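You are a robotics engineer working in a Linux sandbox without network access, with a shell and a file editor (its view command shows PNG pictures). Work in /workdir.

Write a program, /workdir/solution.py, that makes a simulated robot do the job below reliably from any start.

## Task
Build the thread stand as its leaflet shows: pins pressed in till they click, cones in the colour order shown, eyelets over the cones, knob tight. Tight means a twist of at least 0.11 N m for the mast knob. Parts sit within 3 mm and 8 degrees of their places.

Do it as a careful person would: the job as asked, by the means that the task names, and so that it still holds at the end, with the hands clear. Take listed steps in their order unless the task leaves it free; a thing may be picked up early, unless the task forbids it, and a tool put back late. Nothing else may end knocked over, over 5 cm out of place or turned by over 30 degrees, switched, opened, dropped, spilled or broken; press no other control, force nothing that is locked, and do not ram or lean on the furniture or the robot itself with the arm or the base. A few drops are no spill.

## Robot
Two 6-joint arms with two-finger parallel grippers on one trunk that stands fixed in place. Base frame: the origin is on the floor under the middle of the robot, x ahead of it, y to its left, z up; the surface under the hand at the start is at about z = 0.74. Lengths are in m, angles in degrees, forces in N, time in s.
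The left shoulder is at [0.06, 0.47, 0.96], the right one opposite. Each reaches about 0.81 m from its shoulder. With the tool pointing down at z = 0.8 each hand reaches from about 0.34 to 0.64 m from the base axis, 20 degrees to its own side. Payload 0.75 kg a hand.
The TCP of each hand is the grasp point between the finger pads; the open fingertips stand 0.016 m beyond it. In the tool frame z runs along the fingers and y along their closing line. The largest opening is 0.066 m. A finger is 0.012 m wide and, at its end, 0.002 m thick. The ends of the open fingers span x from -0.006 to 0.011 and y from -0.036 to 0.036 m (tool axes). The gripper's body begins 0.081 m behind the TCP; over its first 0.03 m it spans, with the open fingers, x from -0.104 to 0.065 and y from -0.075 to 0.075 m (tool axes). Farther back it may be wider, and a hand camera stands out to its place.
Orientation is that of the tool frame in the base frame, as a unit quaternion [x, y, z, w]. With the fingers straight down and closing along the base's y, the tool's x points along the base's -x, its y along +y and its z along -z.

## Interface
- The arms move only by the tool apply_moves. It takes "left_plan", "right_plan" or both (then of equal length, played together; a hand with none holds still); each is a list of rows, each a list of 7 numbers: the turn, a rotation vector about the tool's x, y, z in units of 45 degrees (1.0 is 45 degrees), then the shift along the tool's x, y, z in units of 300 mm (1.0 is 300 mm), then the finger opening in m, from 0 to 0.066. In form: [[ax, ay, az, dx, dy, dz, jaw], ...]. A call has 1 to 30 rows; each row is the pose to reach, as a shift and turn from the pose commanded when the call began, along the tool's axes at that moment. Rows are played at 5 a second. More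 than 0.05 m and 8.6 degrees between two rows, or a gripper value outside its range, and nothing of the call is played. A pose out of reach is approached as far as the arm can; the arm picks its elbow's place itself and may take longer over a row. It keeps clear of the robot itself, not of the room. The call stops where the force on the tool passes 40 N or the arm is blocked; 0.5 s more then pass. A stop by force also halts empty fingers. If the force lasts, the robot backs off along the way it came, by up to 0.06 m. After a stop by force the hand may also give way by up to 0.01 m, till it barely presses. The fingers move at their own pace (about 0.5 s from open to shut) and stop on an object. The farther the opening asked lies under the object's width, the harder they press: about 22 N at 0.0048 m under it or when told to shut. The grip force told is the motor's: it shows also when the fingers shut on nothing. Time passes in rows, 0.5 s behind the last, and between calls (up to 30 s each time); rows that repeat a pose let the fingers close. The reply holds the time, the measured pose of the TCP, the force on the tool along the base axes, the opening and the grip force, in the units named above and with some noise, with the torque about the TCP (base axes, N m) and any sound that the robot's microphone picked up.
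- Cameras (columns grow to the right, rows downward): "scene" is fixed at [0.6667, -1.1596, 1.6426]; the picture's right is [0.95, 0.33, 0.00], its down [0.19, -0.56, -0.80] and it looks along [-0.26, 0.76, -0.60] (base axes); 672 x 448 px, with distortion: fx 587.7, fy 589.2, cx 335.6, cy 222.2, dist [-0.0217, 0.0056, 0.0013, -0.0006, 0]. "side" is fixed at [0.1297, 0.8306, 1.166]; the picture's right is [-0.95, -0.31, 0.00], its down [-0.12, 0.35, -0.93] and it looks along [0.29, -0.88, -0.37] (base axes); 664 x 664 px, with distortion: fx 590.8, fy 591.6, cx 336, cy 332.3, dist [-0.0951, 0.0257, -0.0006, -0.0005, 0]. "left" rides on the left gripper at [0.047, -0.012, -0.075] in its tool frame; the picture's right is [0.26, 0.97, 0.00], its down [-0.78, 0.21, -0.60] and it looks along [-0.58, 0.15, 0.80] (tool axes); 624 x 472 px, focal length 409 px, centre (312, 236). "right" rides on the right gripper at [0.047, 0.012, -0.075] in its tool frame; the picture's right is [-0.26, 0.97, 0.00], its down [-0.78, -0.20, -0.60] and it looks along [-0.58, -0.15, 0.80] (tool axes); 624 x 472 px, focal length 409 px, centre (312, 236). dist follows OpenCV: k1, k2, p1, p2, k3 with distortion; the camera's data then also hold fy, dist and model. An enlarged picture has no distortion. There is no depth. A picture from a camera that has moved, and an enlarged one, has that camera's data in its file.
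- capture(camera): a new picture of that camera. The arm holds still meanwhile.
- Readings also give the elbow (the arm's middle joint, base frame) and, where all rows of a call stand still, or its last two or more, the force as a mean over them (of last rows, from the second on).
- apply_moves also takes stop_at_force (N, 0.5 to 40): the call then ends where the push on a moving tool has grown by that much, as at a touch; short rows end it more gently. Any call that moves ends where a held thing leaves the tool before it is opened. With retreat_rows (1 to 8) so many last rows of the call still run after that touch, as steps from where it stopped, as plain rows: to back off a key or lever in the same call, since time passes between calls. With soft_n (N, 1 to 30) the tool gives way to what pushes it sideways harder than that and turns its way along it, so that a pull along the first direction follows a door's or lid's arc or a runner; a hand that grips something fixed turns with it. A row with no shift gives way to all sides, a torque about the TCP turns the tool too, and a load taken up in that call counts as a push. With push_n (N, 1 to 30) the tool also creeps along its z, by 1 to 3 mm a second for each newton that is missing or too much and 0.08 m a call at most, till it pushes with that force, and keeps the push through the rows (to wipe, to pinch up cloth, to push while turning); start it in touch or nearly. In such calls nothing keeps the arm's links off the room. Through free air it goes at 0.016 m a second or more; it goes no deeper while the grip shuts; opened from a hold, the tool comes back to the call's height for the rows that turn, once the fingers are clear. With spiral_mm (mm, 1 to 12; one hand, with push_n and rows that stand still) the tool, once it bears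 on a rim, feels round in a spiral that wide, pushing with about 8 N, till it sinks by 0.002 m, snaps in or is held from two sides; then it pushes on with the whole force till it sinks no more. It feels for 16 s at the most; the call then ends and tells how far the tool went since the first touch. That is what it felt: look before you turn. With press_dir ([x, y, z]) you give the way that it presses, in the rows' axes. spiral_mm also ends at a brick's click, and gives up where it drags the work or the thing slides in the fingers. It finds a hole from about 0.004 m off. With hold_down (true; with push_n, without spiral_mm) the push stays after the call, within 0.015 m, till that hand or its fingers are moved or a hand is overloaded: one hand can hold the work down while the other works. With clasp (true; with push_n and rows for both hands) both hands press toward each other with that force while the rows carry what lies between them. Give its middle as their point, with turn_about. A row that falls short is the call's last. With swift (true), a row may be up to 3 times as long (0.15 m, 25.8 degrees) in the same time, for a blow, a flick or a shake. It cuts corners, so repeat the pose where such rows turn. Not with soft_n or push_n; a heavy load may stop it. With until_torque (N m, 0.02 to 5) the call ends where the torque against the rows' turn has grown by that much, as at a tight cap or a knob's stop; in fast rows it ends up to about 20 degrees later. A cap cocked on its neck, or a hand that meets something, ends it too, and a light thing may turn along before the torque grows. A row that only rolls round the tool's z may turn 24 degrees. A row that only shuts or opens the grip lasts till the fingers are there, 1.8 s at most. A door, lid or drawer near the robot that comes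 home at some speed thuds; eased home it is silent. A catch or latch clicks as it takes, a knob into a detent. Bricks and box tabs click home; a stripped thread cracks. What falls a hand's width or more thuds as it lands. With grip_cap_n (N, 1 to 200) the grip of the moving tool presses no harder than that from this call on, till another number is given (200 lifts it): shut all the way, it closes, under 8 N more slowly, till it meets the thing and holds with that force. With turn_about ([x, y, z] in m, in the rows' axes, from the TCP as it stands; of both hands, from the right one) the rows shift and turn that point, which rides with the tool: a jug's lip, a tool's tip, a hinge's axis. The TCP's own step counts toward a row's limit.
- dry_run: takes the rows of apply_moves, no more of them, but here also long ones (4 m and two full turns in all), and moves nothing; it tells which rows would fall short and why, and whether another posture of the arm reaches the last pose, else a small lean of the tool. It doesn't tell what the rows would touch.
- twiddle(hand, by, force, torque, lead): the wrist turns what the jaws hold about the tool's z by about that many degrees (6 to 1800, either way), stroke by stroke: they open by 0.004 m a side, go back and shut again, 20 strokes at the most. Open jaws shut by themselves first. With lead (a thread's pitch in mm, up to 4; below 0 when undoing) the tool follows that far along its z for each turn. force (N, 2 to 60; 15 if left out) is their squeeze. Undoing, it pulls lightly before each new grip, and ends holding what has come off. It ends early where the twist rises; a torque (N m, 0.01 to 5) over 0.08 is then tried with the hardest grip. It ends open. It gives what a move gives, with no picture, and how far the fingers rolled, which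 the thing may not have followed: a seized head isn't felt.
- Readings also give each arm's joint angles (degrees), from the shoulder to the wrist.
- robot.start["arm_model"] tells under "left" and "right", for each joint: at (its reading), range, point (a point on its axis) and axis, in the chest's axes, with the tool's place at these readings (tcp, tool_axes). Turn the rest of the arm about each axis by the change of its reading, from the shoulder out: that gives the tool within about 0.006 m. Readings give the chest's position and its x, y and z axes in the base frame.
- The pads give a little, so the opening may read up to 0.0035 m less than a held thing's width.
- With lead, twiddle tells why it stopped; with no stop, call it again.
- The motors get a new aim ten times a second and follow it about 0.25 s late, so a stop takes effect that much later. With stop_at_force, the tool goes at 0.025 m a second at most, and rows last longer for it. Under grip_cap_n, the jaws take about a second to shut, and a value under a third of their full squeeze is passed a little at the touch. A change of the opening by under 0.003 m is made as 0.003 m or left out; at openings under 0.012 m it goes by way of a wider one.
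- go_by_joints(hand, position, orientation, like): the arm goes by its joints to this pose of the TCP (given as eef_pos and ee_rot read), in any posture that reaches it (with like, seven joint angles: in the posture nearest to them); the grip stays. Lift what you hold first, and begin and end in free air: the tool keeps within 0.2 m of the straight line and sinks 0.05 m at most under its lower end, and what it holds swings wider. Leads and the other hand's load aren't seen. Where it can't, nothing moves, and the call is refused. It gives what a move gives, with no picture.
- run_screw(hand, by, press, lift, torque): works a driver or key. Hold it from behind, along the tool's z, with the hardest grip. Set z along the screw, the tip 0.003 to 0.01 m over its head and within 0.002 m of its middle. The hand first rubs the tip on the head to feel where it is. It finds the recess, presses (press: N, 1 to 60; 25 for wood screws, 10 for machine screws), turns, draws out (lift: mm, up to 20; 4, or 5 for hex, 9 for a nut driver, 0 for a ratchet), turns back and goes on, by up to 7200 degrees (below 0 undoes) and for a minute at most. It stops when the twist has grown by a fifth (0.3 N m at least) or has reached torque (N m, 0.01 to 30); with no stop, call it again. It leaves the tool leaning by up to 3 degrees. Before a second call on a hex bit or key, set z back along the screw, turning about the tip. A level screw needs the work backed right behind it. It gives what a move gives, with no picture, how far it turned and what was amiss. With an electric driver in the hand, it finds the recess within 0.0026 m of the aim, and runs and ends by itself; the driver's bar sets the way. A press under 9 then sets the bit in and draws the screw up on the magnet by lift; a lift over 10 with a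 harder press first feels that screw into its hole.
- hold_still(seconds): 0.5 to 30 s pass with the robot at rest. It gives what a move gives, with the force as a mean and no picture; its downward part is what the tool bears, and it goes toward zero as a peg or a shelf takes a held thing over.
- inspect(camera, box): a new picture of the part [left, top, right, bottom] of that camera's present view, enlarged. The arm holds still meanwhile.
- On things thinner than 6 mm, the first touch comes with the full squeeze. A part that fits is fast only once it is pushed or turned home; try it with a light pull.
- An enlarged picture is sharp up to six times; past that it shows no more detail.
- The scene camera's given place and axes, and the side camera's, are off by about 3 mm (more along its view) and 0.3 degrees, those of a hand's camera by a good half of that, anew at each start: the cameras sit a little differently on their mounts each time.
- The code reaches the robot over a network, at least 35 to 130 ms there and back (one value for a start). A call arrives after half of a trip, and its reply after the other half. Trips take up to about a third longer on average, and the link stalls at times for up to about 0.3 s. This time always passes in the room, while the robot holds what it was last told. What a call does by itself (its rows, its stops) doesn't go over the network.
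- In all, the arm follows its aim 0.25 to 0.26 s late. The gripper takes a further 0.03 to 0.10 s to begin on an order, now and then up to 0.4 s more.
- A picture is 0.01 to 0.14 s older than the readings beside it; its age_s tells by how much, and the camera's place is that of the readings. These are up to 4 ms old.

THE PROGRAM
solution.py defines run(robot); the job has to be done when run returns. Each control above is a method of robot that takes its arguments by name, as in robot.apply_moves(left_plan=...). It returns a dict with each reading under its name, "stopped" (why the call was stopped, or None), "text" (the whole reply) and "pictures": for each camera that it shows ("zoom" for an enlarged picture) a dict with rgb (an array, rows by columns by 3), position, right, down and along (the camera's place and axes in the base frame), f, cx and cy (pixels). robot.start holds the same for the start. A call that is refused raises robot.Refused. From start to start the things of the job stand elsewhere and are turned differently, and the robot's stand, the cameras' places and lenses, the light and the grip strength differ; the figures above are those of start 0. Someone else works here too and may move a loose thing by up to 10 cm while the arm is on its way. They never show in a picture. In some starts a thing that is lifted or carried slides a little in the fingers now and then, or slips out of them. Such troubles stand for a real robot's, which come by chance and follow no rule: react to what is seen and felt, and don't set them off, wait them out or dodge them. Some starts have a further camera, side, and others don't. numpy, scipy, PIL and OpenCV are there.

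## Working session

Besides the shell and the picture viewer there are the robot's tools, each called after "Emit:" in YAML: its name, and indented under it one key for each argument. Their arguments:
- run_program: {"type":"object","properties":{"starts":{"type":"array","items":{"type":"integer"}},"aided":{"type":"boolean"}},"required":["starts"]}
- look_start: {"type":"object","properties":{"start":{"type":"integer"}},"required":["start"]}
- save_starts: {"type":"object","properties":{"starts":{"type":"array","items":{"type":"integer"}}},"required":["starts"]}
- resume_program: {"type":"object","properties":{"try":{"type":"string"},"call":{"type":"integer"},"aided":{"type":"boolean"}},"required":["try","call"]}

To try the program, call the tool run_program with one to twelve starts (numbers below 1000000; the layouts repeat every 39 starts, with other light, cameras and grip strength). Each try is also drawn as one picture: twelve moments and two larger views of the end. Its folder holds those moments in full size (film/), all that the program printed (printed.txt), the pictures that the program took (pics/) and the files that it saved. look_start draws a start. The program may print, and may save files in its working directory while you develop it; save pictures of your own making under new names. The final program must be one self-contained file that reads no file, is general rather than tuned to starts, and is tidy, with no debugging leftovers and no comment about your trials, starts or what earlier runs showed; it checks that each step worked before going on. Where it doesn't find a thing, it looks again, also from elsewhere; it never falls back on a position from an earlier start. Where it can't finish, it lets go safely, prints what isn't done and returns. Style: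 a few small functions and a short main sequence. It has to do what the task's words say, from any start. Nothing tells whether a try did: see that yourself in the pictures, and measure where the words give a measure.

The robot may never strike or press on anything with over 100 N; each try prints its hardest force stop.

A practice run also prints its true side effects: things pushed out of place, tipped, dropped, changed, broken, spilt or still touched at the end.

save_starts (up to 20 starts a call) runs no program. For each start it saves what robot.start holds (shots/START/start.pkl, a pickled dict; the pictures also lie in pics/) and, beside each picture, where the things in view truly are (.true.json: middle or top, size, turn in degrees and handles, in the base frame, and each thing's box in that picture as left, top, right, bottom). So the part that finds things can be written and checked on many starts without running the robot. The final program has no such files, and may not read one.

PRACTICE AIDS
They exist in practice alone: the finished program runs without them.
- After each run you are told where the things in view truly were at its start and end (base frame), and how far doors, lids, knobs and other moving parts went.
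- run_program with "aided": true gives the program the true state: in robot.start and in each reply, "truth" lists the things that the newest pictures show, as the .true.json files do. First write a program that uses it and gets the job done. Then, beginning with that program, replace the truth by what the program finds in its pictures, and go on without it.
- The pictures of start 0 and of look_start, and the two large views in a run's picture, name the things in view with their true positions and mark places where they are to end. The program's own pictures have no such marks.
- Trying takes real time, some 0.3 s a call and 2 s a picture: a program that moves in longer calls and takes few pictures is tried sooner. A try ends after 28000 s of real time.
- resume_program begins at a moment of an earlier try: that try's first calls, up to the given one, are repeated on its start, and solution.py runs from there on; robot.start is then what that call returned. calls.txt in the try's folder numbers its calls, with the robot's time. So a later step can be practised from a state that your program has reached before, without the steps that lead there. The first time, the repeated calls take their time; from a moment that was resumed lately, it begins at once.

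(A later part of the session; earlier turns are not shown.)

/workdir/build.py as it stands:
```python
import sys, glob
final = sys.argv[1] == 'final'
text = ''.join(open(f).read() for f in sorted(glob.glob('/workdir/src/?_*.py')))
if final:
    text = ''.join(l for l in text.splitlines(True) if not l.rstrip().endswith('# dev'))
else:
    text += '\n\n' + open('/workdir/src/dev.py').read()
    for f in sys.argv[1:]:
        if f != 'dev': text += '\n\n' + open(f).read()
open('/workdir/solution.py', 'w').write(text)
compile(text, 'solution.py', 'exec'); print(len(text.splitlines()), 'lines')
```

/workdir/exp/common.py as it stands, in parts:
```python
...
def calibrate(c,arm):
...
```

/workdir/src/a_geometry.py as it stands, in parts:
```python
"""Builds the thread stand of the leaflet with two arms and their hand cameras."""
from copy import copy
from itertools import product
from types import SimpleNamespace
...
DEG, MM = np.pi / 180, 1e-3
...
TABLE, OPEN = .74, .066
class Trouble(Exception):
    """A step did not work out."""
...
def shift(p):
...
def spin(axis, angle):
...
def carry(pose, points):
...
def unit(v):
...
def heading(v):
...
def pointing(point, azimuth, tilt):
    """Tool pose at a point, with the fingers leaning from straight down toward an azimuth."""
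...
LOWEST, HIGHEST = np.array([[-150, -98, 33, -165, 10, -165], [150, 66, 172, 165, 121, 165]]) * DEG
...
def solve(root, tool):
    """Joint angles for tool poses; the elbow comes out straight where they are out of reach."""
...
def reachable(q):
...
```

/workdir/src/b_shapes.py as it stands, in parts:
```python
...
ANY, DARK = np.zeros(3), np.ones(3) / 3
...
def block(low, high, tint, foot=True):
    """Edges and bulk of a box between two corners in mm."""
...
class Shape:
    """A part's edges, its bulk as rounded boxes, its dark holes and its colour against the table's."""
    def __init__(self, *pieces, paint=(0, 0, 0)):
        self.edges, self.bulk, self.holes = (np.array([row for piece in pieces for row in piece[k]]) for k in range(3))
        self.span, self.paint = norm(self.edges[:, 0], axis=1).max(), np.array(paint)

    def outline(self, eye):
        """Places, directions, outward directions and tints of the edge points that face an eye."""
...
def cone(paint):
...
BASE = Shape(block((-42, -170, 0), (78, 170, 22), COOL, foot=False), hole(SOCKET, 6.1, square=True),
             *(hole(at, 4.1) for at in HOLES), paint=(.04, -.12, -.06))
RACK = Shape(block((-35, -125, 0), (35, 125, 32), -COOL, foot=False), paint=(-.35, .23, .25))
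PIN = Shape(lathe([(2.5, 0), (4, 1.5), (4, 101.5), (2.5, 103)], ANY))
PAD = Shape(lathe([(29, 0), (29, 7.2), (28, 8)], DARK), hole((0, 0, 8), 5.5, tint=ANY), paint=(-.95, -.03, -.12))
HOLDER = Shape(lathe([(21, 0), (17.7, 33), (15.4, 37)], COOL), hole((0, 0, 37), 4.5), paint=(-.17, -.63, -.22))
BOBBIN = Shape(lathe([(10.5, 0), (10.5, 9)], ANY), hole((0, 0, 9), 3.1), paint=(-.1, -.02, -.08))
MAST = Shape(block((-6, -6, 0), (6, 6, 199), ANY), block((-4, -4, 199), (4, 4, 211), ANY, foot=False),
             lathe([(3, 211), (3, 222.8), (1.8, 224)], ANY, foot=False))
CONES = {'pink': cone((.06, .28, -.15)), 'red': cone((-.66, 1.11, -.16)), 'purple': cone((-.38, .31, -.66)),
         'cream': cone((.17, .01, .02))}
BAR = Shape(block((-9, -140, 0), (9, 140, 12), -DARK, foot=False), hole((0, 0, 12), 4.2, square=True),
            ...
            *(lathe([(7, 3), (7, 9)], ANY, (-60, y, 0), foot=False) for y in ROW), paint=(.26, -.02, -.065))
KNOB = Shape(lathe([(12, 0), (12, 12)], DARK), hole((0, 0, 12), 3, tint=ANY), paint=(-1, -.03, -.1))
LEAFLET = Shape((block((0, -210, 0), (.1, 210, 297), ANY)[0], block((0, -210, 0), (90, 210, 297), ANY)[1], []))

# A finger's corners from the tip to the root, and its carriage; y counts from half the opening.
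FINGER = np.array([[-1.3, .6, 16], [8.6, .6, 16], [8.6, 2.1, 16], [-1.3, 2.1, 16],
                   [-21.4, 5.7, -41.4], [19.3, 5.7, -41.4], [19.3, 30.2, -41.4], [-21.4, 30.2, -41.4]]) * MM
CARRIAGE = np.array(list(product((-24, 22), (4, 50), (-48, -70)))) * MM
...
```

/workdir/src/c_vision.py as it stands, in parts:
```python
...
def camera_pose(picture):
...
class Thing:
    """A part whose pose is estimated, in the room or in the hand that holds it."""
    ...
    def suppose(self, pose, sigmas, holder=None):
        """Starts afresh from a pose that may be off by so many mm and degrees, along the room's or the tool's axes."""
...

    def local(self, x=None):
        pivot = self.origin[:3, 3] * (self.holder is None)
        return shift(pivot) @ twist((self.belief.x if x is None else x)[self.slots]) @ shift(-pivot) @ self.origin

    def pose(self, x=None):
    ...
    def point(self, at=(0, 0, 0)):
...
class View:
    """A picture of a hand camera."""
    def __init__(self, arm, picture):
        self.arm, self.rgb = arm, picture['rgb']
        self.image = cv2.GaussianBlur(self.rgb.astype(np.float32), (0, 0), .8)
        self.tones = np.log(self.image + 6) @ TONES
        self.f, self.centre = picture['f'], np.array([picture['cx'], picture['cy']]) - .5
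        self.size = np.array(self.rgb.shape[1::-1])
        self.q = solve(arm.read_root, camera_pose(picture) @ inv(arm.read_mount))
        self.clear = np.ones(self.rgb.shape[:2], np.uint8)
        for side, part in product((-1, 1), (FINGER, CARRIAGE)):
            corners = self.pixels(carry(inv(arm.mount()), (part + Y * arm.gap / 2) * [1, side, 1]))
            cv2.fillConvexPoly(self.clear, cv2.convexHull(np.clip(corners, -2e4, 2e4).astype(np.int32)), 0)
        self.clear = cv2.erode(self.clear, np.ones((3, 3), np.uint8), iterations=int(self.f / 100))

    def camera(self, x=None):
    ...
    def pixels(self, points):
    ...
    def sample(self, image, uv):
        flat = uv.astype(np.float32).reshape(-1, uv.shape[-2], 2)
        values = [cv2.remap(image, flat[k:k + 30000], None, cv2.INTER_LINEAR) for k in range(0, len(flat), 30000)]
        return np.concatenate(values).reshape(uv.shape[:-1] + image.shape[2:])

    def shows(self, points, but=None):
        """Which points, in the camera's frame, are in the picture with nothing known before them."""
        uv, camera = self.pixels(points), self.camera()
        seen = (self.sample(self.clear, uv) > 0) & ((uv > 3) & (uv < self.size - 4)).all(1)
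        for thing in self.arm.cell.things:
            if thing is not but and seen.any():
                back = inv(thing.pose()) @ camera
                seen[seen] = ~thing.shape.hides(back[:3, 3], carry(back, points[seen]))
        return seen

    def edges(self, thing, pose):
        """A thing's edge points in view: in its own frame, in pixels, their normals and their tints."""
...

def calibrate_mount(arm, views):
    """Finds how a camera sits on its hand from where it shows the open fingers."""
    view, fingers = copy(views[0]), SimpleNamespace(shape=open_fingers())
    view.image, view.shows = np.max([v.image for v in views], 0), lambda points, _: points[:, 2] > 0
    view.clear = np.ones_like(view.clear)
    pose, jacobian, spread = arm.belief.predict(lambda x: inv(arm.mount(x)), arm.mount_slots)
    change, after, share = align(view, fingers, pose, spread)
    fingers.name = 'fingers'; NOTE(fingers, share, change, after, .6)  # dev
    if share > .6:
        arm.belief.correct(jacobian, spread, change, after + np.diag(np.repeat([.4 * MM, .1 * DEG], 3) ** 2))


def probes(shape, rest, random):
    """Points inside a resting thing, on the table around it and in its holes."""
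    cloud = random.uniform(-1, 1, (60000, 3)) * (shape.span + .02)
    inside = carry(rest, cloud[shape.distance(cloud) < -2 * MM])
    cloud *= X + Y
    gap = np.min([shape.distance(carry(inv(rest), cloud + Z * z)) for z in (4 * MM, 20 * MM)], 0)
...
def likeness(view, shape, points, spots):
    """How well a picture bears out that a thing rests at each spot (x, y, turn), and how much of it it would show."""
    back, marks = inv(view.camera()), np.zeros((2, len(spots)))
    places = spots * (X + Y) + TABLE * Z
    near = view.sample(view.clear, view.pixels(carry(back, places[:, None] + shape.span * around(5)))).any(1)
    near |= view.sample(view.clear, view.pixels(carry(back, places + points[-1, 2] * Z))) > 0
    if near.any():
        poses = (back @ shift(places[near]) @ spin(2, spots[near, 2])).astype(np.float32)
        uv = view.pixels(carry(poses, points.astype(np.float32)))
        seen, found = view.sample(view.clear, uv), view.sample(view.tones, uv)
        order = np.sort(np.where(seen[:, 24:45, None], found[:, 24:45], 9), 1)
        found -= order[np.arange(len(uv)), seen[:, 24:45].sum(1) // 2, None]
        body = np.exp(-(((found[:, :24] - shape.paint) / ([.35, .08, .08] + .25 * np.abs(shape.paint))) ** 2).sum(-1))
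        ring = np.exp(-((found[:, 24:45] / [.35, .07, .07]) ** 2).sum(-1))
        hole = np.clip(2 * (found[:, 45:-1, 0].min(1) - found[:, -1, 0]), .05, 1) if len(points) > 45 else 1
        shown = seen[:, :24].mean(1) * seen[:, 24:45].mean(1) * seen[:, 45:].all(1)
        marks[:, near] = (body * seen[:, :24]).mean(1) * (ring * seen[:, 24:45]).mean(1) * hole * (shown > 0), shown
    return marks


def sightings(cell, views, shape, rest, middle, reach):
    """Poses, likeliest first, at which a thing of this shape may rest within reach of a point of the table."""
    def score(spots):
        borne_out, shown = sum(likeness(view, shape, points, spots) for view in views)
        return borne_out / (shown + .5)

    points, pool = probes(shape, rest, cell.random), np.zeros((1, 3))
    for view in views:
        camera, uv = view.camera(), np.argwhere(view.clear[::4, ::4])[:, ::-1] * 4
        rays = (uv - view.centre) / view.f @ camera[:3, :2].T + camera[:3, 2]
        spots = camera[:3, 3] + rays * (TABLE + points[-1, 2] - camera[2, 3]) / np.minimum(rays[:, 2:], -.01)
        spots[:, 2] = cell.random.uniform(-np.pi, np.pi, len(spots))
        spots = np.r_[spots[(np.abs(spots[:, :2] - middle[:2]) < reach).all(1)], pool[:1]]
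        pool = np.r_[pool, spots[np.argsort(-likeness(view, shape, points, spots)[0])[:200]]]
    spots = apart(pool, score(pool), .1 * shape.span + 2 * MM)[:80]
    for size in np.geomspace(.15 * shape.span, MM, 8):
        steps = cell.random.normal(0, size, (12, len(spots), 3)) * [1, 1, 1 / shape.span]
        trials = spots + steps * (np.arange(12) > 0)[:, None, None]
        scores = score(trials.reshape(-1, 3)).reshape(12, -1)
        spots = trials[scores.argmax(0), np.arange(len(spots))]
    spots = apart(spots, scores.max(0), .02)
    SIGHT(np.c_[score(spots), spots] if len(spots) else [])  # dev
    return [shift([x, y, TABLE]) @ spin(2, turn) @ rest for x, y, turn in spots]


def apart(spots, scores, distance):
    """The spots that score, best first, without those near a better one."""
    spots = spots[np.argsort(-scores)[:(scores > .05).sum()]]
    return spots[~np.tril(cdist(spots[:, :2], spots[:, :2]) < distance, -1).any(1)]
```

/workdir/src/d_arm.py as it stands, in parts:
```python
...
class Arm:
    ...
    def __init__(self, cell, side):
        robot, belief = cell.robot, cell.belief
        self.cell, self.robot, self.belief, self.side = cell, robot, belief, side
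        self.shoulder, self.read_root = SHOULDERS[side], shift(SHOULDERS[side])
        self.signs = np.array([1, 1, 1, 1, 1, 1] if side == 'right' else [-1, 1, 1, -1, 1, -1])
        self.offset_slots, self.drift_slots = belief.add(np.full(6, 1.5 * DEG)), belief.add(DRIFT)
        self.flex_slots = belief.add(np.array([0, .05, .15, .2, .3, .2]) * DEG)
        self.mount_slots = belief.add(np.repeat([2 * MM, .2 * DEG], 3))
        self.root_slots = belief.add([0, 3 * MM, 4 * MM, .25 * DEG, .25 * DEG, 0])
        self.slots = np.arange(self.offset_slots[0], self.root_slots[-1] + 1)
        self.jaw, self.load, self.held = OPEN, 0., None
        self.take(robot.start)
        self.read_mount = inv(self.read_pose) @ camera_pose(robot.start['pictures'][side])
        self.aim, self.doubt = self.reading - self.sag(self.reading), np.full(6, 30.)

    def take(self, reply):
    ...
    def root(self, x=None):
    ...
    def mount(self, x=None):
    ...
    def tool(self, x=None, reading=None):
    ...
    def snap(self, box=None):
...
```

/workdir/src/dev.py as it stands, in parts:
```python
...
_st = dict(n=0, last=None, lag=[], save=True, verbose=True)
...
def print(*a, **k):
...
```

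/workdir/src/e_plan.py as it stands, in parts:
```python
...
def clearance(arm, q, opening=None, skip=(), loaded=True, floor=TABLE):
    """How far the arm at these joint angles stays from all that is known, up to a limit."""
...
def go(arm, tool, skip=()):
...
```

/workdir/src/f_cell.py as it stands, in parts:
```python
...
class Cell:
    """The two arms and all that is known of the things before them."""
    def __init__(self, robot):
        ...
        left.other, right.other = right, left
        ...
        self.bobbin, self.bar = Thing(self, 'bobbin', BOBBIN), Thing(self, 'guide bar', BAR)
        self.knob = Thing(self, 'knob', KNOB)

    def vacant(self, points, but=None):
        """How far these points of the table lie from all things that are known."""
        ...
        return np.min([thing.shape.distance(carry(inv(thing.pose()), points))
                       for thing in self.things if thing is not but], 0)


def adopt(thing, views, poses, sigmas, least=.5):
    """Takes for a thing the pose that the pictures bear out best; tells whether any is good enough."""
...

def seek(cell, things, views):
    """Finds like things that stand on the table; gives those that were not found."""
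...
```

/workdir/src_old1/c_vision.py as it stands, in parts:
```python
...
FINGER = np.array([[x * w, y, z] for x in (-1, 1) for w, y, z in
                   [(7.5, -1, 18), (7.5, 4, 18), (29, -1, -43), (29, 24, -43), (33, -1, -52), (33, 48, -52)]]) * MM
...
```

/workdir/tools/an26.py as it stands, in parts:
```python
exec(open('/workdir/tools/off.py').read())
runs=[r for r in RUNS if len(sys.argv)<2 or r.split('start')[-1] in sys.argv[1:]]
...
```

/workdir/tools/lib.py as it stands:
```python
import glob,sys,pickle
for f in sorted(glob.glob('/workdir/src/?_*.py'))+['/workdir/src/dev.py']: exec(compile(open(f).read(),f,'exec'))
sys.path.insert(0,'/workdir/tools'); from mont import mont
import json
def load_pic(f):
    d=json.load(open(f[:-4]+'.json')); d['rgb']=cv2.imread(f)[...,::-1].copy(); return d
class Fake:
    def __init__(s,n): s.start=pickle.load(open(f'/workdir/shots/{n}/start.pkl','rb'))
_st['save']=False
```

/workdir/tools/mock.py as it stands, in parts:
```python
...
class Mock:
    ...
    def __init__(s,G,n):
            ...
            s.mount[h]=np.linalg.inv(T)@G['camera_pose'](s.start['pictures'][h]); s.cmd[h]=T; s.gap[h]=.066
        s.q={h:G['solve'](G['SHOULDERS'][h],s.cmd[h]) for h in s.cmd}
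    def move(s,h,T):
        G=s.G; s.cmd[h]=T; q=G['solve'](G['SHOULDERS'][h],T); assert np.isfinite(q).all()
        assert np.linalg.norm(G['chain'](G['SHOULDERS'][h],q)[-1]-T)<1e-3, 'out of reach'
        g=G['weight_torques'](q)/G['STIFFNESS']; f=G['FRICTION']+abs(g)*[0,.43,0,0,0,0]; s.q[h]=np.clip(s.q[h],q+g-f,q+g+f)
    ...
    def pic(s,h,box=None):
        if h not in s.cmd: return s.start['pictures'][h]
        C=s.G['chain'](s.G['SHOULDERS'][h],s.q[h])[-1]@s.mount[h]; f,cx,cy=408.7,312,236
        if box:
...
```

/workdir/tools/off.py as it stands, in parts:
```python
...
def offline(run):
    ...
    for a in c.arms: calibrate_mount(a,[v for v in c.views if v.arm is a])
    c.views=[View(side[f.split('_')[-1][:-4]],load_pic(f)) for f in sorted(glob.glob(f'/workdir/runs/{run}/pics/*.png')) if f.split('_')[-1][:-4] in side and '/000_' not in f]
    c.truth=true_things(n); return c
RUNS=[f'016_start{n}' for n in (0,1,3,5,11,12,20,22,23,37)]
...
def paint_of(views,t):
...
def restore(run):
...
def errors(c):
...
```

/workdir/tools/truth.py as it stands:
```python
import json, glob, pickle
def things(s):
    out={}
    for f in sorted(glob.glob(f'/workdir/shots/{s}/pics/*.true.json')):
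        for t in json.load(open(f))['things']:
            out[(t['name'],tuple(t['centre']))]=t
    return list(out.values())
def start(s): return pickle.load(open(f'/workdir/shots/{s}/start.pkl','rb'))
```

```bash
cd /workdir; cat > tools/an27.py <<'EOF'
exec(open('/workdir/tools/off.py').read())
# calibrate with the true places, then gather probe statistics
SH={'felt pad':'pads','cone holder':'holders'}
for run in RUNS:
    _st['verbose']=False; _st['adopt']=False
    c=offline(run)
    S=sightings(c,c.views[:2]+c.views[6:8],BASE,np.eye(4),np.array([.47,0,0]),(.2,.25))
    S=[P if P[0,0]>0 else P@shift(.036*X)@spin(2,np.pi) for P in S[:5]]
    adopt(c.base,c.views,S,(25,25,.2,.02,.02,4),.6)
    adopt(c.leaflet,c.views,[c.base.pose()@shift([x,y,.005])@spin(1,30*DEG) for x in (.12,.16) for y in(-.09,-.03,.03,.08)],(15,20,1,.1,.3,4))
    at=lambda t:shift([*t['centre'][:2],TABLE])
    T=lambda n:[t for t in c.truth if t['name']==n]
    for g,n in((c.holders,'cone holder'),(c.pads,'felt pad'),([c.bobbin],'wound bobbin')):
        for k,t in zip(g,T(n)): adopt(k,c.views,[at(t)],(8,8,.2,.05,.05,.05))
    cols=[]
    for k,t in zip(c.cones,T('overlock cone')):
        adopt(k,c.views,[at(t)],(8,8,.2,.05,.05,.05)); cols.append(np.median(paint_of(c.views,k),0))
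    from scipy.optimize import linear_sum_assignment
    j=linear_sum_assignment(cdist([k.shape.paint for k in c.cones],np.nan_to_num(cols)))[1]; P=[k.pose() for k in c.cones]
    for k,i in zip(c.cones,j): k.suppose(P[i],(1,1,.2,.05,.05,.05))
    t=T('guide bar')[0]; adopt(c.bar,c.views,[at(t)@spin(2,a*DEG)@shift(.0294*X) for a in(0,90,180,270)],(8,8,.2,.05,.05,6))
    t=T('mast')[0]; adopt(c.rack,c.views,[at(t)@shift(.1*Y)],(8,8,.2,.05,.05,4))
    seek(c,[c.knob],c.views)
    print(run,errors(c),c.rack.point(),c.knob.point())
    pickle.dump(([t.origin for t in c.things],c.belief.x,c.belief.cov),open(f'/tmp/{run}.c','wb'))
EOF
OMP_NUM_THREADS=1 python tools/an27.py 2>&1 | grep -v Warn
cat > tools/an28.py <<'EOF'
exec(open('/workdir/tools/off.py').read())
_st['verbose']=False
C=[restore(r) for r in RUNS]
for get in [lambda c,k=k:[c.cones[k]] for k in range(4)]+[lambda c:[c.bar],lambda c:[c.rack],lambda c:c.pads,lambda c:c.holders,lambda c:[c.knob],lambda c:[c.bobbin],lambda c:[c.base]]:
    B,Rg,H,rows=[],[],[],[]
    for c in C:
        for t in get(c):
            pts=probes(t.shape,np.eye(4),np.random.default_rng(0)); P=t.pose(); m=np.array([likeness(v,t.shape,pts,np.array([[*P[:2,3],heading(P[:,0])]]))[:,0] for v in c.views]); rows.append(f'{m[:,0].sum()/(m[:,1].sum()+.5):.2f}/{m[:,1].sum():.1f}')
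            for v in c.views:
                uv=v.pixels(carry(inv(v.camera())@t.pose(),pts)); ok=v.sample(v.clear,uv)>0
                if ok[:24].sum()>12 and ok[24:45].sum()>12:
                    f=v.sample(v.tones,uv); f=f-np.median(f[24:45][ok[24:45]],0); B+=list(f[:24][ok[:24]]); Rg+=list(f[24:45][ok[24:45]])
                    if len(pts)>45 and ok[45:].all(): H.append(f[45:-1,0].min()-f[-1,0])
    print(t.name,t.shape.paint,'body',np.median(B,0).round(2),(np.subtract(*np.percentile(B,[80,20],0))/2).round(2),'ring',(np.subtract(*np.percentile(Rg,[80,20],0))/2).round(2),'hole',np.percentile(H,[10,50,90]).round(2) if H else ''); print('     ',' '.join(rows[:20]))
EOF
OMP_NUM_THREADS=1 python tools/an28.py
```

```text
016_start0 pad1.0 hol0.5 con0.6 pad0.6 hol0.9 con0.8 pad0.2 hol1.2 con1.4 pad1.2 hol1.1 con1.3 bar1.6 bob0.8 | turn -1.00 [ 0.  0. -1.] [ 0.227 -0.194  0.74 ]
016_start1 pad0.7 hol0.4 con0.4 pad0.3 hol0.2 con0.4 pad1.2 hol1.1 con1.7 pad0.4 hol1.3 con1.1 bar0.1 bob0.0 | turn -1.18 [ 0.569 -0.274  0.741] [0.47  0.276 0.741]
016_start3 pad1.0 hol0.4 con0.5 pad0.7 hol0.5 con0.7 pad0.2 hol0.3 con0.3 pad0.5 hol0.5 con0.6 bar1.6 bob0.6 | turn -0.30 [ 0.55  -0.331  0.741] [0.354 0.034 0.741]
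016_start5 pad0.4 hol0.6 con1.4 pad0.5 hol0.4 con0.5 pad0.6 hol0.1 con1.3 pad0.6 hol0.5 con0.2 bar1.4 bob0.8 | turn -0.10 [ 0.586 -0.342  0.741] [0.408 0.033 0.741]
016_start11 pad0.5 hol0.6 con0.8 pad0.3 hol0.2 con1.4 pad0.3 hol0.4 con0.7 pad0.6 hol1.3 con0.4 bar0.3 bob0.3 | turn -0.15 [ 0.581 -0.276  0.741] [0.376 0.166 0.741]
016_start12 pad0.5 hol1.0 con1.2 pad0.4 hol0.4 con0.2 pad1.7 hol1.0 con1.6 pad0.8 hol0.3 con0.6 bar0.4 bob0.6 | turn -0.09 [ 0.581 -0.309  0.741] [0.606 0.119 0.741]
016_start20 pad0.2 hol1.0 con0.7 pad0.4 hol0.5 con0.6 pad1.2 hol0.4 con0.4 pad0.8 hol0.2 con0.4 bar0.5 bob0.6 | turn -0.49 [ 0.  0. -1.] [0.6   0.04  0.741]
016_start22 pad0.4 hol0.1 con0.6 pad0.7 hol0.8 con0.3 pad0.5 hol0.8 con0.7 pad1.8 hol0.6 con0.7 bar0.5 bob0.9 | turn -0.52 [ 0.584 -0.334  0.741] [0.367 0.051 0.741]
016_start23 pad0.5 hol0.6 con101.3 pad1.2 hol0.9 con0.5 pad0.4 hol0.7 con0.2 pad0.3 hol1.3 con0.9 bar1.0 bob0.4 | turn 0.02 [ 0.548 -0.28   0.741] [0.346 0.163 0.741]
016_start37 pad1.1 hol0.3 con0.3 pad0.5 hol0.4 con0.7 pad0.3 hol0.5 con0.7 pad0.5 hol0.7 con0.5 bar0.7 bob0.5 | turn 0.02 [ 0.581 -0.238  0.74 ] [ 0.368 -0.136  0.741]
pink cone [ 0.06  0.28 -0.15] body [ 0.08  0.34 -0.19] [0.1  0.13 0.06] ring [0.1  0.16 0.09] hole [-0.04  0.54  1.02]
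      0.27/3.5 0.17/2.2 0.28/3.2 0.20/3.0 0.25/2.9 0.24/2.0 0.12/3.4 0.09/3.0 0.00/0.0 0.13/2.8
red cone [-0.66  1.11 -0.16] body [-0.56  1.15 -0.14] [0.19 0.2  0.06] ring [0.3  0.47 0.07] hole [0.06 0.52 0.8 ]
      0.19/1.0 0.01/2.0 0.17/2.0 0.27/2.3 0.22/2.7 0.00/0.0 0.00/0.0 0.22/2.8 0.16/1.0 0.32/1.0
purple cone [-0.38  0.31 -0.66] body [-0.32  0.3  -0.68] [0.13 0.05 0.08] ring [0.2  0.15 0.32] hole [-0.09  0.42  0.76]
      0.28/3.0 0.35/1.9 0.00/2.0 0.31/3.4 0.15/1.7 0.36/2.7 0.31/3.3 0.12/3.3 0.00/0.0 0.39/0.9
cream cone [0.17 0.01 0.02] body [0.22 0.01 0.02] [0.12 0.01 0.02] ring [0.14 0.01 0.01] hole [0.12 0.45 1.06]
      0.42/1.0 0.41/1.8 0.43/0.8 0.41/1.6 0.16/1.0 0.38/1.8 0.36/2.8 0.28/2.0 0.04/2.0 0.36/2.0
guide bar [ 0.26  -0.02  -0.065] body [ 0.26 -0.02 -0.07] [0.04 0.   0.  ] ring [0.06 0.01 0.01] hole [1.02 1.73 2.17]
      0.33/0.5 0.71/1.8 0.62/1.2 0.63/1.5 0.62/1.1 0.61/1.3 0.65/1.5 0.71/2.4 0.47/0.7 0.62/1.2
rack [-0.35  0.23  0.25] body [-0.06  0.18  0.18] [0.12 0.1  0.12] ring [0.12 0.05 0.04] hole 
      0.00/0.0 0.25/3.2 0.23/2.5 0.24/3.2 0.17/3.8 0.32/3.4 0.00/0.0 0.28/2.9 0.34/2.8 0.29/3.7
felt pad [-0.95 -0.03 -0.12] body [-0.96 -0.03 -0.12] [0.1  0.01 0.02] ring [0.06 0.   0.01] hole 
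      0.72/1.6 0.63/3.5 0.60/1.0 0.06/0.0 0.68/3.8 0.71/2.6 0.81/3.1 0.75/2.0 0.81/3.4 0.37/2.0 0.75/2.8 0.73/2.0 0.73/3.0 0.35/4.6 0.84/5.6 0.62/1.1 0.78/3.2 0.48/4.7 0.32/4.7 0.67/2.2
cone holder [-0.17 -0.63 -0.22] body [-0.24 -0.68 -0.27] [0.16 0.07 0.02] ring [0.11 0.03 0.02] hole [0.72 1.42 1.73]
      0.31/1.0 0.28/1.0 0.00/0.0 0.44/1.0 0.48/1.8 0.34/2.7 0.35/4.0 0.38/4.5 0.21/3.5 0.46/1.0 0.48/1.0 0.42/2.0 0.24/4.7 0.32/2.0 0.44/1.0 0.26/2.0 0.34/5.5 0.51/2.0 0.35/3.0 0.40/6.3
knob [-1.   -0.03 -0.1 ] body [-0.85 -0.04 -0.1 ] [0.2  0.01 0.02] ring [0.11 0.01 0.01] hole 
      0.53/1.0 0.39/3.6 0.55/4.7 0.53/6.4 0.54/3.0 0.50/7.0 0.29/8.0 0.55/5.2 0.57/3.6 0.54/4.2
bobbin [-0.1  -0.02 -0.08] body [-0.18 -0.03 -0.09] [0.21 0.03 0.02] ring [0.08 0.01 0.01] hole [0.77 1.15 2.08]
      0.38/1.0 0.44/6.0 0.34/3.0 0.30/3.0 0.43/7.0 0.44/8.0 0.37/2.0 0.37/2.0 0.39/8.0 0.45/4.0
base [ 0.04 -0.12 -0.06] body [ 0.02 -0.11 -0.06] [0.07 0.01 0.01] ring [0.1  0.01 0.01] hole 
      0.72/3.3 0.72/5.4 0.66/4.8 0.72/5.0 0.70/5.6 0.68/5.1 0.73/5.1 0.62/5.3 0.72/5.2 0.73/5.3
```

```bash
cd /workdir; cat > tools/an29.py <<'EOF'
exec(open('/workdir/tools/off.py').read())
_st['verbose']=False
c=Cell(Fake(1)); L,R=c.arms
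keep=Thing(c,'keep',Shape(block((-200,-700,0),(200,700,250),ANY),block((-450,-700,0),(200,700,120),ANY))); keep.suppose(shift([.65,0,TABLE]),np.zeros(6))
v=View(L,Fake(1).start['pictures']['left'])
G=np.array([[x,y,TABLE+z] for x in np.arange(.2,.81,.03) for y in np.arange(-.12,.66,.03) for z in(0,.1) if not(x>.65 and y<.2)])
R.reading=solve(R.root(),pointing(R.shoulder+[.22,0,.11],0,-15*DEG))
def sees(T):
    C=T@L.mount(); P=carry(inv(C),G); ok=np.ones(len(G),bool)
    for d in([.025,0,0],[-.025,0,0],[0,.025,0],[0,-.025,0]): ok&=v.sample(v.clear,v.pixels(P+d))>0
    d=G-C[:3,3]; return ok*(P[:,2]>0)*np.clip(1.6-norm(d,axis=1)/.6,.2,1)
pose=lambda r,a,t,da:pointing(L.shoulder+[r*np.cos(a*DEG),-r*np.sin(a*DEG),.11],-(a+da)*DEG,t*DEG)
old=[(.5,48,5,0),(.43,62,-10,-15),(.3,38,-12,10),(.47,28,0,25),(.44,2,0,0),(.22,0,-15,0)]
cand=[(r,a,t,da) for r in(.22,.3,.37,.44,.5,.56) for a in range(-20,66,10) for t in(-15,0,15,30) for da in(-50,-25,0,25,50)]
T=np.array([pose(*k) for k in cand]); q=solve(L.root(),T); ok=reachable(q)&((q>LOWEST+.08)&(q<HIGHEST-.08)).all(1)&(q[:,2]>45*DEG); ok[ok]=clearance(L,q[ok],OPEN)>.03
cand=[k for k,o in zip(cand,ok) if o]; S=np.array([sees(t) for t in T[ok]]); print(len(cand))
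val=lambda n:(1-np.exp(-n/.9)).mean(-1)
n=sum(sees(pose(*k)) for k in old); print('old',val(n),(n<.3).mean())
for N in(7,8,9):
    pick=[]
    for _ in range(N): pick.append(val(S[pick].sum(0)+S).argmax())
    for it in range(4):
        for j in range(N): o=pick[:j]+pick[j+1:]; pick[j]=val(S[o].sum(0)+S).argmax()
    n=S[pick].sum(0); print(N,val(n),(n<.3).mean(),sorted([cand[k] for k in pick],key=lambda k:-k[1]))
EOF
OMP_NUM_THREADS=1 python tools/an29.py
```

```text
828
old 0.6332942362481818 0.16796875
7 0.8515018831766072 0.0068359375 [(0.22, 60, 0, -25), (0.22, 60, 0, 0), (0.22, 50, 0, -50), (0.22, 30, 0, -50), (0.22, 30, 0, 50), (0.22, 0, 0, 0), (0.22, -10, 0, 50)]
8 0.882973715847144 0.001953125 [(0.22, 60, 0, -50), (0.22, 60, 0, -25), (0.22, 60, 0, 0), (0.22, 40, 0, -50), (0.22, 30, 0, 50), (0.22, 0, 0, -25), (0.22, -10, 0, 25), (0.22, -10, 0, 50)]
9 0.9067106829138744 0.0009765625 [(0.22, 60, 0, 0), (0.22, 60, 0, -50), (0.22, 50, 0, -50), (0.3, 30, 0, 50), (0.22, 30, 0, -50), (0.22, 30, 0, 50), (0.22, 0, 0, -25), (0.22, -10, 0, 25), (0.22, -10, 0, 50)]
```

```bash
cd /workdir; sed -i 's|return ok\*(P\[:,2\]>0)\*np.clip(1.6-norm(d,axis=1)/.6,.2,1)|return ok*(P[:,2]>0)*np.clip(1.6-norm(d,axis=1)/.5,.1,1)*(d[:,2]/norm(d,axis=1))**2|; s/for N in(7,8,9)/for N in(8,9)/' tools/an29.py; OMP_NUM_THREADS=1 python tools/an29.py
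```

```text
828
old 0.48865741516387484 0.2158203125
8 0.6669305123368074 0.0625 [(0.44, 60, -15, -50), (0.3, 50, -15, 25), (0.22, 40, -15, -25), (0.44, 40, -15, 50), (0.44, 10, -15, 50), (0.37, 0, -15, 0), (0.22, 0, -15, 0), (0.44, -20, -15, 50)]
9 0.7037559882369506 0.048828125 [(0.37, 60, -15, 25), (0.44, 60, -15, -50), (0.3, 50, -15, 25), (0.22, 30, -15, -25), (0.44, 30, -15, 50), (0.44, 10, -15, 50), (0.37, 0, -15, 0), (0.22, -10, -15, 25), (0.44, -20, -15, 50)]
```

```bash
cd /workdir; sed -i 's|\*(d\[:,2\]/norm(d,axis=1))\*\*2|*abs(d[:,2]/norm(d,axis=1))|; s|val=lambda n:(1-np.exp(-n/.9)).mean(-1)|val=lambda n:(1-np.exp(-n/.6)).mean(-1)|; s/for t in(-15,0,15,30)/for t in(-15,-5,5,20)/' tools/an29.py; OMP_NUM_THREADS=1 python tools/an29.py
```

```text
792
old 0.6424710220323745 0.1845703125
8 0.831693390345523 0.0146484375 [(0.44, 60, -15, -50), (0.44, 60, -5, -25), (0.37, 60, -15, 25), (0.22, 40, -15, -25), (0.44, 10, -15, 50), (0.22, 0, -15, 0), (0.3, -10, -5, 25), (0.44, -20, -5, 50)]
9 0.8619443414614563 0.013671875 [(0.44, 60, -15, -50), (0.37, 60, -15, 25), (0.3, 50, -15, 25), (0.22, 40, -15, -25), (0.5, 30, 5, 50), (0.44, 30, -5, -50), (0.22, 0, -15, 0), (0.3, -10, -5, 25), (0.44, -20, -15, 50)]
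```

```bash
cd /workdir; python - <<'EOF'
p='src/c_vision.py'; s=open(p).read()
s=s.replace('''    def shows(self, points, but=None):''','''    def on_level(self, z):
        """A grid of the picture's clear pixels, and where their rays meet a level."""
        camera, uv = self.camera(), np.argwhere(self.clear[::4, ::4])[:, ::-1] * 4
        rays = (uv - self.centre) / self.f @ camera[:3, :2].T + camera[:3, 2]
        return uv, camera[:3, 3] + rays * (z - camera[2, 3]) / np.minimum(rays[:, 2:], -.01)

    def shows(self, points, but=None):''')
s=s.replace('''        seen, found = view.sample(view.clear, uv), view.sample(view.tones, uv)
        order = np.sort(np.where(seen[:, 24:45, None], found[:, 24:45], 9), 1)
        found -= order[np.arange(len(uv)), seen[:, 24:45].sum(1) // 2, None]
''','''        seen, found = view.sample(view.clear, uv), view.sample(view.tones, uv) - view.arm.table_tone
        lights = np.sort(np.where(seen[:, 24:45], found[:, 24:45, 0], 9), 1)
        found[..., 0] -= lights[np.arange(len(uv)), seen[:, 24:45].sum(1) // 2, None]
''')
s=s.replace("np.clip(2 * (found[:, 45:-1, 0].min(1) - found[:, -1, 0]), .05, 1)","np.clip(1.5 * (np.sort(found[:, 45:-1, 0])[:, 1] - found[:, -1, 0]), .15, 1)")
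s=s.replace('''        camera, uv = view.camera(), np.argwhere(view.clear[::4, ::4])[:, ::-1] * 4
        rays = (uv - view.centre) / view.f @ camera[:3, :2].T + camera[:3, 2]
        spots = camera[:3, 3] + rays * (TABLE + points[-1, 2] - camera[2, 3]) / np.minimum(rays[:, 2:], -.01)
''','''        spots = view.on_level(TABLE + points[-1, 2])[1]
''')
s=s.replace('''        values = [cv2.remap(image, flat[k:k + 30000], None, cv2.INTER_LINEAR) for k in range(0, len(flat), 30000)]
        return np.concatenate(values).reshape(uv.shape[:-1] + image.shape[2:])''','''        values = cv2.remap(image, flat, None, cv2.INTER_LINEAR) if flat.size else np.zeros(0)
        return values.reshape(uv.shape[:-1] + image.shape[2:])''')
s=s.replace("flat = uv.astype(np.float32).reshape(-1, uv.shape[-2], 2)","flat = uv.astype(np.float32).reshape(-1, max(uv.shape[-2], 1), 2)")
s=s.replace('''        self.q = solve(arm.read_root, camera_pose(picture) @ inv(arm.read_mount))
        self.clear = np.ones(self.rgb.shape[:2], np.uint8)
        for side, part in product((-1, 1), (FINGER, CARRIAGE)):
            corners = self.pixels(carry(inv(arm.mount()), (part + Y * arm.gap / 2) * [1, side, 1]))
''','''        self.q, self.gap = solve(arm.read_root, camera_pose(picture) @ inv(arm.read_mount)), arm.gap
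        self.mask_fingers()

    def mask_fingers(self):
        self.clear = np.ones(self.rgb.shape[:2], np.uint8)
        for side, part in product((-1, 1), (FINGER, CARRIAGE)):
            corners = self.pixels(carry(inv(self.arm.mount()), (part + Y * self.gap / 2) * [1, side, 1]))
''')
s=s.replace('''def calibrate_mount(arm, views):
    """Finds how a camera sits on its hand from where it shows the open fingers."""''','''def calibrate(arm, views):
    """Finds how a camera sits on its hand, from where it shows the open fingers, and how it shows the table."""''')
s=s.replace('''after + np.diag(np.repeat([.4 * MM, .1 * DEG], 3) ** 2))
''','''after + np.diag(np.repeat([.4 * MM, .1 * DEG], 3) ** 2))
    tones = []
    for view in views:
        view.mask_fingers()
        uv, spots = view.on_level(TABLE)
        tones.append(view.sample(view.tones, uv)[(np.abs(spots[:, :2] - [.44, 0]) < [.15, .55]).all(1)])
    arm.table_tone = np.median(np.concatenate(tones), 0)
''')
open(p,'w').write(s)
p='src/d_arm.py'; s=open(p).read()
s=s.replace("self.jaw, self.load, self.held = OPEN, 0., None","self.jaw, self.load, self.held, self.table_tone = OPEN, 0., None, np.zeros(3)")
open(p,'w').write(s)
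p='tools/off.py'; s=open(p).read()
s=s.replace("calibrate_mount","calibrate")
s='\n'.join(l for l in s.split('\n') if not l.startswith("    c.views=[View("))
open(p,'w').write(s)
p='tools/an28.py'; s=open(p).read()
s=s.replace("f=f-np.median(f[24:45][ok[24:45]],0);","f=f-v.arm.table_tone; f[:,0]-=np.median(f[24:45,0][ok[24:45]]);").replace("f[45:-1,0].min()","np.sort(f[45:-1,0])[1]")
open(p,'w').write(s)
EOF
OMP_NUM_THREADS=1 python tools/an28.py
```

```text
pink cone [ 0.06  0.28 -0.15] body [ 0.08  0.38 -0.2 ] [0.1  0.03 0.02] ring [0.1  0.18 0.1 ] hole [0.14 0.63 1.16]
      0.25/3.5 0.18/2.2 0.24/3.2 0.10/3.0 0.15/2.9 0.18/2.0 0.15/3.4 0.05/3.0 0.00/0.0 0.10/2.8
red cone [-0.66  1.11 -0.16] body [-0.56  1.23 -0.16] [0.19 0.1  0.03] ring [0.3  0.58 0.09] hole [0.17 0.55 0.9 ]
      0.18/1.0 0.03/2.0 0.27/2.0 0.24/2.3 0.16/2.7 0.00/0.0 0.00/0.0 0.17/2.8 0.12/1.0 0.26/1.0
purple cone [-0.38  0.31 -0.66] body [-0.32  0.33 -0.69] [0.13 0.03 0.03] ring [0.2  0.16 0.35] hole [0.11 0.55 0.96]
      0.29/3.0 0.37/1.9 0.02/2.0 0.32/3.4 0.18/1.7 0.37/2.7 0.31/3.3 0.24/3.3 0.00/0.0 0.34/0.9
cream cone [0.17 0.01 0.02] body [0.22 0.02 0.05] [0.12 0.01 0.01] ring [0.14 0.01 0.02] hole [0.27 0.57 1.11]
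      0.28/1.0 0.31/1.8 0.32/0.8 0.26/1.6 0.28/1.0 0.25/1.8 0.26/2.8 0.27/2.0 0.05/2.0 0.19/2.0
guide bar [ 0.26  -0.02  -0.065] body [ 0.26 -0.02 -0.06] [0.04 0.   0.01] ring [0.06 0.01 0.01] hole [1.03 1.77 2.2 ]
      0.34/0.5 0.71/1.8 0.60/1.2 0.63/1.5 0.61/1.1 0.59/1.3 0.65/1.5 0.71/2.4 0.48/0.7 0.60/1.2
rack [-0.35  0.23  0.25] body [-0.06  0.2   0.19] [0.12 0.11 0.12] ring [0.12 0.06 0.07] hole 
      0.00/0.0 0.24/3.2 0.23/2.5 0.25/3.2 0.18/3.8 0.30/3.4 0.00/0.0 0.25/2.9 0.34/2.8 0.28/3.7
felt pad [-0.95 -0.03 -0.12] body [-0.96 -0.02 -0.11] [0.1  0.01 0.01] ring [0.06 0.01 0.01] hole 
      0.72/1.6 0.61/3.5 0.60/1.0 0.06/0.0 0.67/3.8 0.71/2.6 0.81/3.1 0.75/2.0 0.80/3.4 0.38/2.0 0.75/2.8 0.72/2.0 0.73/3.0 0.32/4.6 0.82/5.6 0.61/1.1 0.77/3.2 0.42/4.7 0.30/4.7 0.67/2.2
cone holder [-0.17 -0.63 -0.22] body [-0.24 -0.69 -0.27] [0.16 0.06 0.02] ring [0.11 0.04 0.03] hole [0.76 1.43 1.73]
      0.29/1.0 0.27/1.0 0.00/0.0 0.43/1.0 0.48/1.8 0.33/2.7 0.35/4.0 0.37/4.5 0.21/3.5 0.46/1.0 0.46/1.0 0.39/2.0 0.23/4.7 0.31/2.0 0.44/1.0 0.24/2.0 0.33/5.5 0.50/2.0 0.33/3.0 0.40/6.3
knob [-1.   -0.03 -0.1 ] body [-0.85 -0.04 -0.1 ] [0.2  0.01 0.01] ring [0.11 0.01 0.01] hole 
      0.53/1.0 0.38/3.6 0.56/4.7 0.52/6.4 0.54/3.0 0.48/7.0 0.30/8.0 0.56/5.2 0.57/3.6 0.55/4.2
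bobbin [-0.1  -0.02 -0.08] body [-0.18 -0.02 -0.08] [0.21 0.03 0.02] ring [0.08 0.01 0.01] hole [0.79 1.16 2.08]
      0.42/1.0 0.44/6.0 0.33/3.0 0.30/3.0 0.38/7.0 0.39/8.0 0.38/2.0 0.38/2.0 0.33/8.0 0.46/4.0
base [ 0.04 -0.12 -0.06] body [ 0.02 -0.11 -0.05] [0.07 0.01 0.01] ring [0.1  0.01 0.01] hole 
      0.71/3.3 0.68/5.4 0.64/4.8 0.69/5.0 0.66/5.6 0.65/5.1 0.71/5.1 0.60/5.3 0.70/5.2 0.67/5.3
```

```bash
cd /workdir; python - <<'EOF'
p='src/c_vision.py'; s=open(p).read()
s=s.replace("marks[:, near] = (body * seen[:, :24]).mean(1) * (ring * seen[:, 24:45]).mean(1) * hole * (shown > 0), shown",
 "marks[:, near] = (body * seen[:, :24]).mean(1) * np.sqrt((ring * seen[:, 24:45]).mean(1)) * hole * (shown > 0), shown")
s=s.replace("shown = seen[:, :24].mean(1) * seen[:, 24:45].mean(1) * seen[:, 45:].all(1)","shown = seen[:, :24].mean(1) * np.sqrt(seen[:, 24:45].mean(1)) * seen[:, 45:].all(1)")
s=s.replace("(scores > .05)","(scores > .03)")
open(p,'w').write(s)
p='src/b_shapes.py'; s=open(p).read()
s=s.replace("cone((.06, .28, -.15))","cone((.08, .38, -.2))").replace("cone((-.66, 1.11, -.16))","cone((-.56, 1.23, -.16))").replace("cone((-.38, .31, -.66))","cone((-.32, .33, -.69))").replace("cone((.17, .01, .02))","cone((.22, .02, .05))")
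s=s.replace("paint=(-.17, -.63, -.22)","paint=(-.24, -.69, -.27)").replace("paint=(-1, -.03, -.1)","paint=(-.85, -.04, -.1)").replace("paint=(-.1, -.02, -.08)","paint=(-.18, -.02, -.08)").replace("paint=(-.35, .23, .25)","paint=(-.2, .27, .27)")
s=s.replace('''

# A finger's corners''','''UNSEEN = Shape(block((450, -700, 0), (850, 700, 250), ANY), block((200, -700, 0), (850, 700, 120), ANY))
SURROUNDINGS = Shape(block((370, -900, 0), (600, 900, 255), ANY), block((-250, 580, 0), (400, 900, 130), ANY),
                     block((80, 580, 0), (400, 900, 280), ANY))

# A finger's corners''')
open(p,'w').write(s)
p='src/f_cell.py'; s=open(p).read()
s=s.replace('''        self.knob = Thing(self, 'knob', KNOB)
''','''        self.knob, self.rest = Thing(self, 'knob', KNOB), Thing(self, 'the rest', UNSEEN)
        self.rest.suppose(shift(TABLE * Z), 0)
''')
s=s.replace("for thing in self.things if thing is not but], 0)","for thing in self.things if thing is not but and thing.shape is not UNSEEN], 0)")
i=s.index('def seek(')
s=s[:i]+'''def seek(things, views, middle, reach):
    """Finds like things that stand on the table within reach of a point; gives those that were not found."""
    cell, shape, missing = things[0].cell, things[0].shape, []
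    poses, slack = sightings(cell, views, shape, np.eye(4), middle, reach), 4 + 70 * shape.span * (not shape.round)
    for thing in things:
        poses = [pose for pose in poses if cell.vacant(pose[None, :3, 3], thing) > 5 * MM]
        tried = poses[:4] + [pose @ spin(2, np.pi) for pose in poses[:2] if not shape.round]
        if not adopt(thing, views, tried, (slack, slack, .2, .05, .05, 5 * (not shape.round))):
            missing.append(thing)
    return missing


# ------------------------------------------------------------------ survey

OUTLOOKS = [(.44, 60, -15, -50), (.5, 30, 5, 50), (.37, 60, -15, 25), (.3, 50, -15, 25), (.44, 30, -5, -50),
            (.22, 40, -15, -25), (.44, -20, -15, 50), (.3, -10, -5, 25), (.22, 0, -15, 0)]


def outlook(arm, reach, azimuth, tilt, turn):
    inward = -np.sign(arm.shoulder[1]) * DEG
    return pointing((shift(arm.shoulder) @ spin(2, azimuth * inward) @ [reach, 0, .11, 1])[:3],
                    (azimuth + turn) * inward, tilt * DEG)


def park(arm):
    go(arm, outlook(arm, *OUTLOOKS[-1]))


def look_round(arm, variety):
    """Pictures from high over an arm's half of the table."""
    views = []
    for spot in OUTLOOKS:
        with suppress(Trouble):
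            go(arm, outlook(arm, *(spot + variety * arm.cell.random.uniform(-1, 1, 4) * [.03, 8, 5, 25])))
            views.append(arm.snap())
    return views


def find_base(cell, views):
    poses = sightings(cell, views, BASE, np.eye(4), np.array([.47, 0, 0]), (.2, .25))[:5]
    poses = [pose if pose[0, 0] > 0 else pose @ shift(.036 * X) @ spin(2, np.pi) for pose in poses]
    return adopt(cell.base, views, poses, (25, 25, .2, .02, .02, 4), .6)


def find_leaflet(cell, views):
    poses = [cell.base.pose() @ shift([x, y, .005]) @ spin(1, 30 * DEG) for x in (.12, .16) for y in (-.09, -.03, .03, .09)]
    return adopt(cell.leaflet, views, poses, (15, 20, 1, .1, .3, 4))


def find_rods(cell, views):
    """Finds the mast at one end of the rack, and so the pins beside it."""
    ends = [cell.rack.pose() @ spin(2, turn) for turn in (0, np.pi)]
    if not adopt(cell.mast, views, [end @ shift([0, -.1, .004]) for end in ends], (1.5, 1.5, .5, .3, .3, 1.5), .35):
        return False
    end = min(ends, key=lambda end: (inv(end) @ cell.mast.pose())[1, 3])
    for k, pin in enumerate(cell.pins):
        pin.suppose(end @ shift([0, .1 - .05 * k, .004]), (1.5, 1.5, .5, .5, .5, 0))
    return True


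def recognise(cell, views):
    """Looks in the pictures for all that is not yet known; gives the names of what is still missing."""
    if not (cell.base.known or find_base(cell, views)):
        return ['base']
    if not cell.leaflet.known:
        find_leaflet(cell, views)
    for kind in [cell.holders, [cell.bar], [cell.rack], *([cone] for cone in cell.cones), cell.pads, [cell.knob], [cell.bobbin]]:
        if unknown := [thing for thing in kind if not thing.known]:
            seek(unknown, views, cell.base.point((30, 0, 0)), (.3, .6))
    if cell.rack.known and not cell.mast.known:
        find_rods(cell, views)
    return [thing.name for thing in cell.things if not thing.known]


def survey(cell):
    park(cell.arms[1])
    views = []
    for variety in (0, 1, 1):
        for arm in cell.arms:
            views += look_round(arm, variety)
            if not variety:
                calibrate(arm, [view for view in views if view.arm is arm])
        if not (missing := recognise(cell, views)):
            cell.rest.shape = SURROUNDINGS
            cell.rest.suppose(cell.base.pose(), 0)
            return views
        print('missing', missing)  # dev
    raise Trouble('not found: ' + ', '.join(missing))
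'''
open(p,'w').write(s)
p='src/c_vision.py'; s=open(p).read()
s=s.replace('''    def local(self, x=None):''','''    @property
    def known(self):
        return self.origin[2, 3] > -1

    def local(self, x=None):''')
open(p,'w').write(s)
p='src/b_shapes.py'; s=open(p).read()
s=s.replace('''self.span, self.paint = norm(self.edges[:, 0], axis=1).max(), np.array(paint)
''','''self.span, self.paint = norm(self.edges[:, 0], axis=1).max(), np.array(paint)
        self.round = all(row[6] for row in self.bulk)
''')
open(p,'w').write(s)
p='src/a_geometry.py'; s=open(p).read()
s=s.replace("from copy import copy\n","from contextlib import suppress\nfrom copy import copy\n")
open(p,'w').write(s)
p='tools/mock.py'; s=open(p).read()
s=s.replace("G['solve'](G['SHOULDERS'][h],","G['solve'](G['shift'](G['SHOULDERS'][h]),").replace("G['chain'](G['SHOULDERS'][h],","G['chain'](G['shift'](G['SHOULDERS'][h]),").replace("s.G['chain'](s.G['SHOULDERS'][h],","s.G['chain'](s.G['shift'](s.G['SHOULDERS'][h]),")
open(p,'w').write(s)
EOF
cat > exp/e7.py <<'EOF'
def run(robot):
    c=Cell(robot); park(c.arms[1])
    for arm in c.arms: print(len(look_round(arm,0)))
EOF
python build.py exp/e7.py; python tools/mock.py 1; cat /tmp/mock.txt
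```

```text
944 lines
mock ok; sim 49 calls 19 cpu 0.7
9
9
```

```bash
cd /workdir; cat > exp/common.py <<'EOF'
class Counting:
    def __init__(s,robot,n=0): s._r=robot; _st['calls']=n
    def __getattr__(s,k):
        v=getattr(s._r,k)
        if not callable(v) or k=='Refused': return v
        def f(**kw): _st['calls']+=1; return v(**kw)
        return f
class _P(pickle.Pickler):
    def persistent_id(s,o):
        if isinstance(o,type) and o.__name__ in('Cell','Arm','Thing','Belief','View','Shape'): return ('class',o.__name__)
        if o is s.robot: return ('robot',)
        if isinstance(o,Shape):
            for k,v in list(globals().items())+list(CONES.items()):
                if v is o: return ('shape',k)
class _U(pickle.Unpickler):
    def persistent_load(s,p): return s.robot if p[0]=='robot' else CONES[p[1]] if p[1] in CONES else globals()[p[1]]
def save_state(c,name):
    with open(name+'.state','wb') as f: p=_P(f); p.robot=c.robot; p.dump((c,_st.get('calls')))
    print('STATE',name,'call',_st.get('calls'))
def load_state(robot,path,take=True):
    u=_U(open('/workdir/runs/'+path+'.state','rb')); u.robot=robot=Counting(robot); c,_st['calls']=u.load()
    if take:
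        for a in c.arms: a.take(robot.start)
    return c
def gaze0(arm, P, dist, az, tilt, px=(0,-.3)):
    T = pointing(0*Z, az*DEG, tilt*DEG); C = T@arm.mount()
    return shift(np.array(P)-carry(C, unit(np.array([[*px,1.]]))*dist)[0])@T
def radial(arm,P): return heading(np.array(P)-arm.shoulder)/DEG
def zoom0(arm, P, half):
    Q = carry(inv(arm.tool()@arm.mount()), np.array([P]))[0]; u,v = Q[:2]/Q[2]*408.7+[312,236]; k=min(max(half*408.7/Q[2],40),235)
    u=np.clip(u,k*1.32,624-k*1.32); v=np.clip(v,k,472-k)
    return arm.snap([max(0,u-k*1.32),max(0,v-k),min(624,u+k*1.32),min(472,v+k)])
EOF
cat > exp/e8.py <<'EOF'
def run(robot):
    robot=Counting(robot); c=Cell(robot); _st.update(save=False,verbose=False); t0=time.time()
    try: survey(c)
    except Trouble as e: print('TROUBLE',e)
    print('cpu',time.process_time(),time.time()-t0)
    save_state(c,'survey')
EOF
python build.py exp/common.py exp/e8.py; python tools/mock.py 1; tail -5 /tmp/mock.txt
```

```text
981 lines
mock ok; sim 149 calls 55 cpu 13.9
   adopt base [(0.0, [453, 70]), (0.0, [477, 75]), (0.0, [431, 52]), (0.0, [458, 28]), (0.0, [486, 57])]
missing ['base']
TROUBLE not found: base
cpu 13.8057978 13.889262437820435
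STATE survey call 109
```

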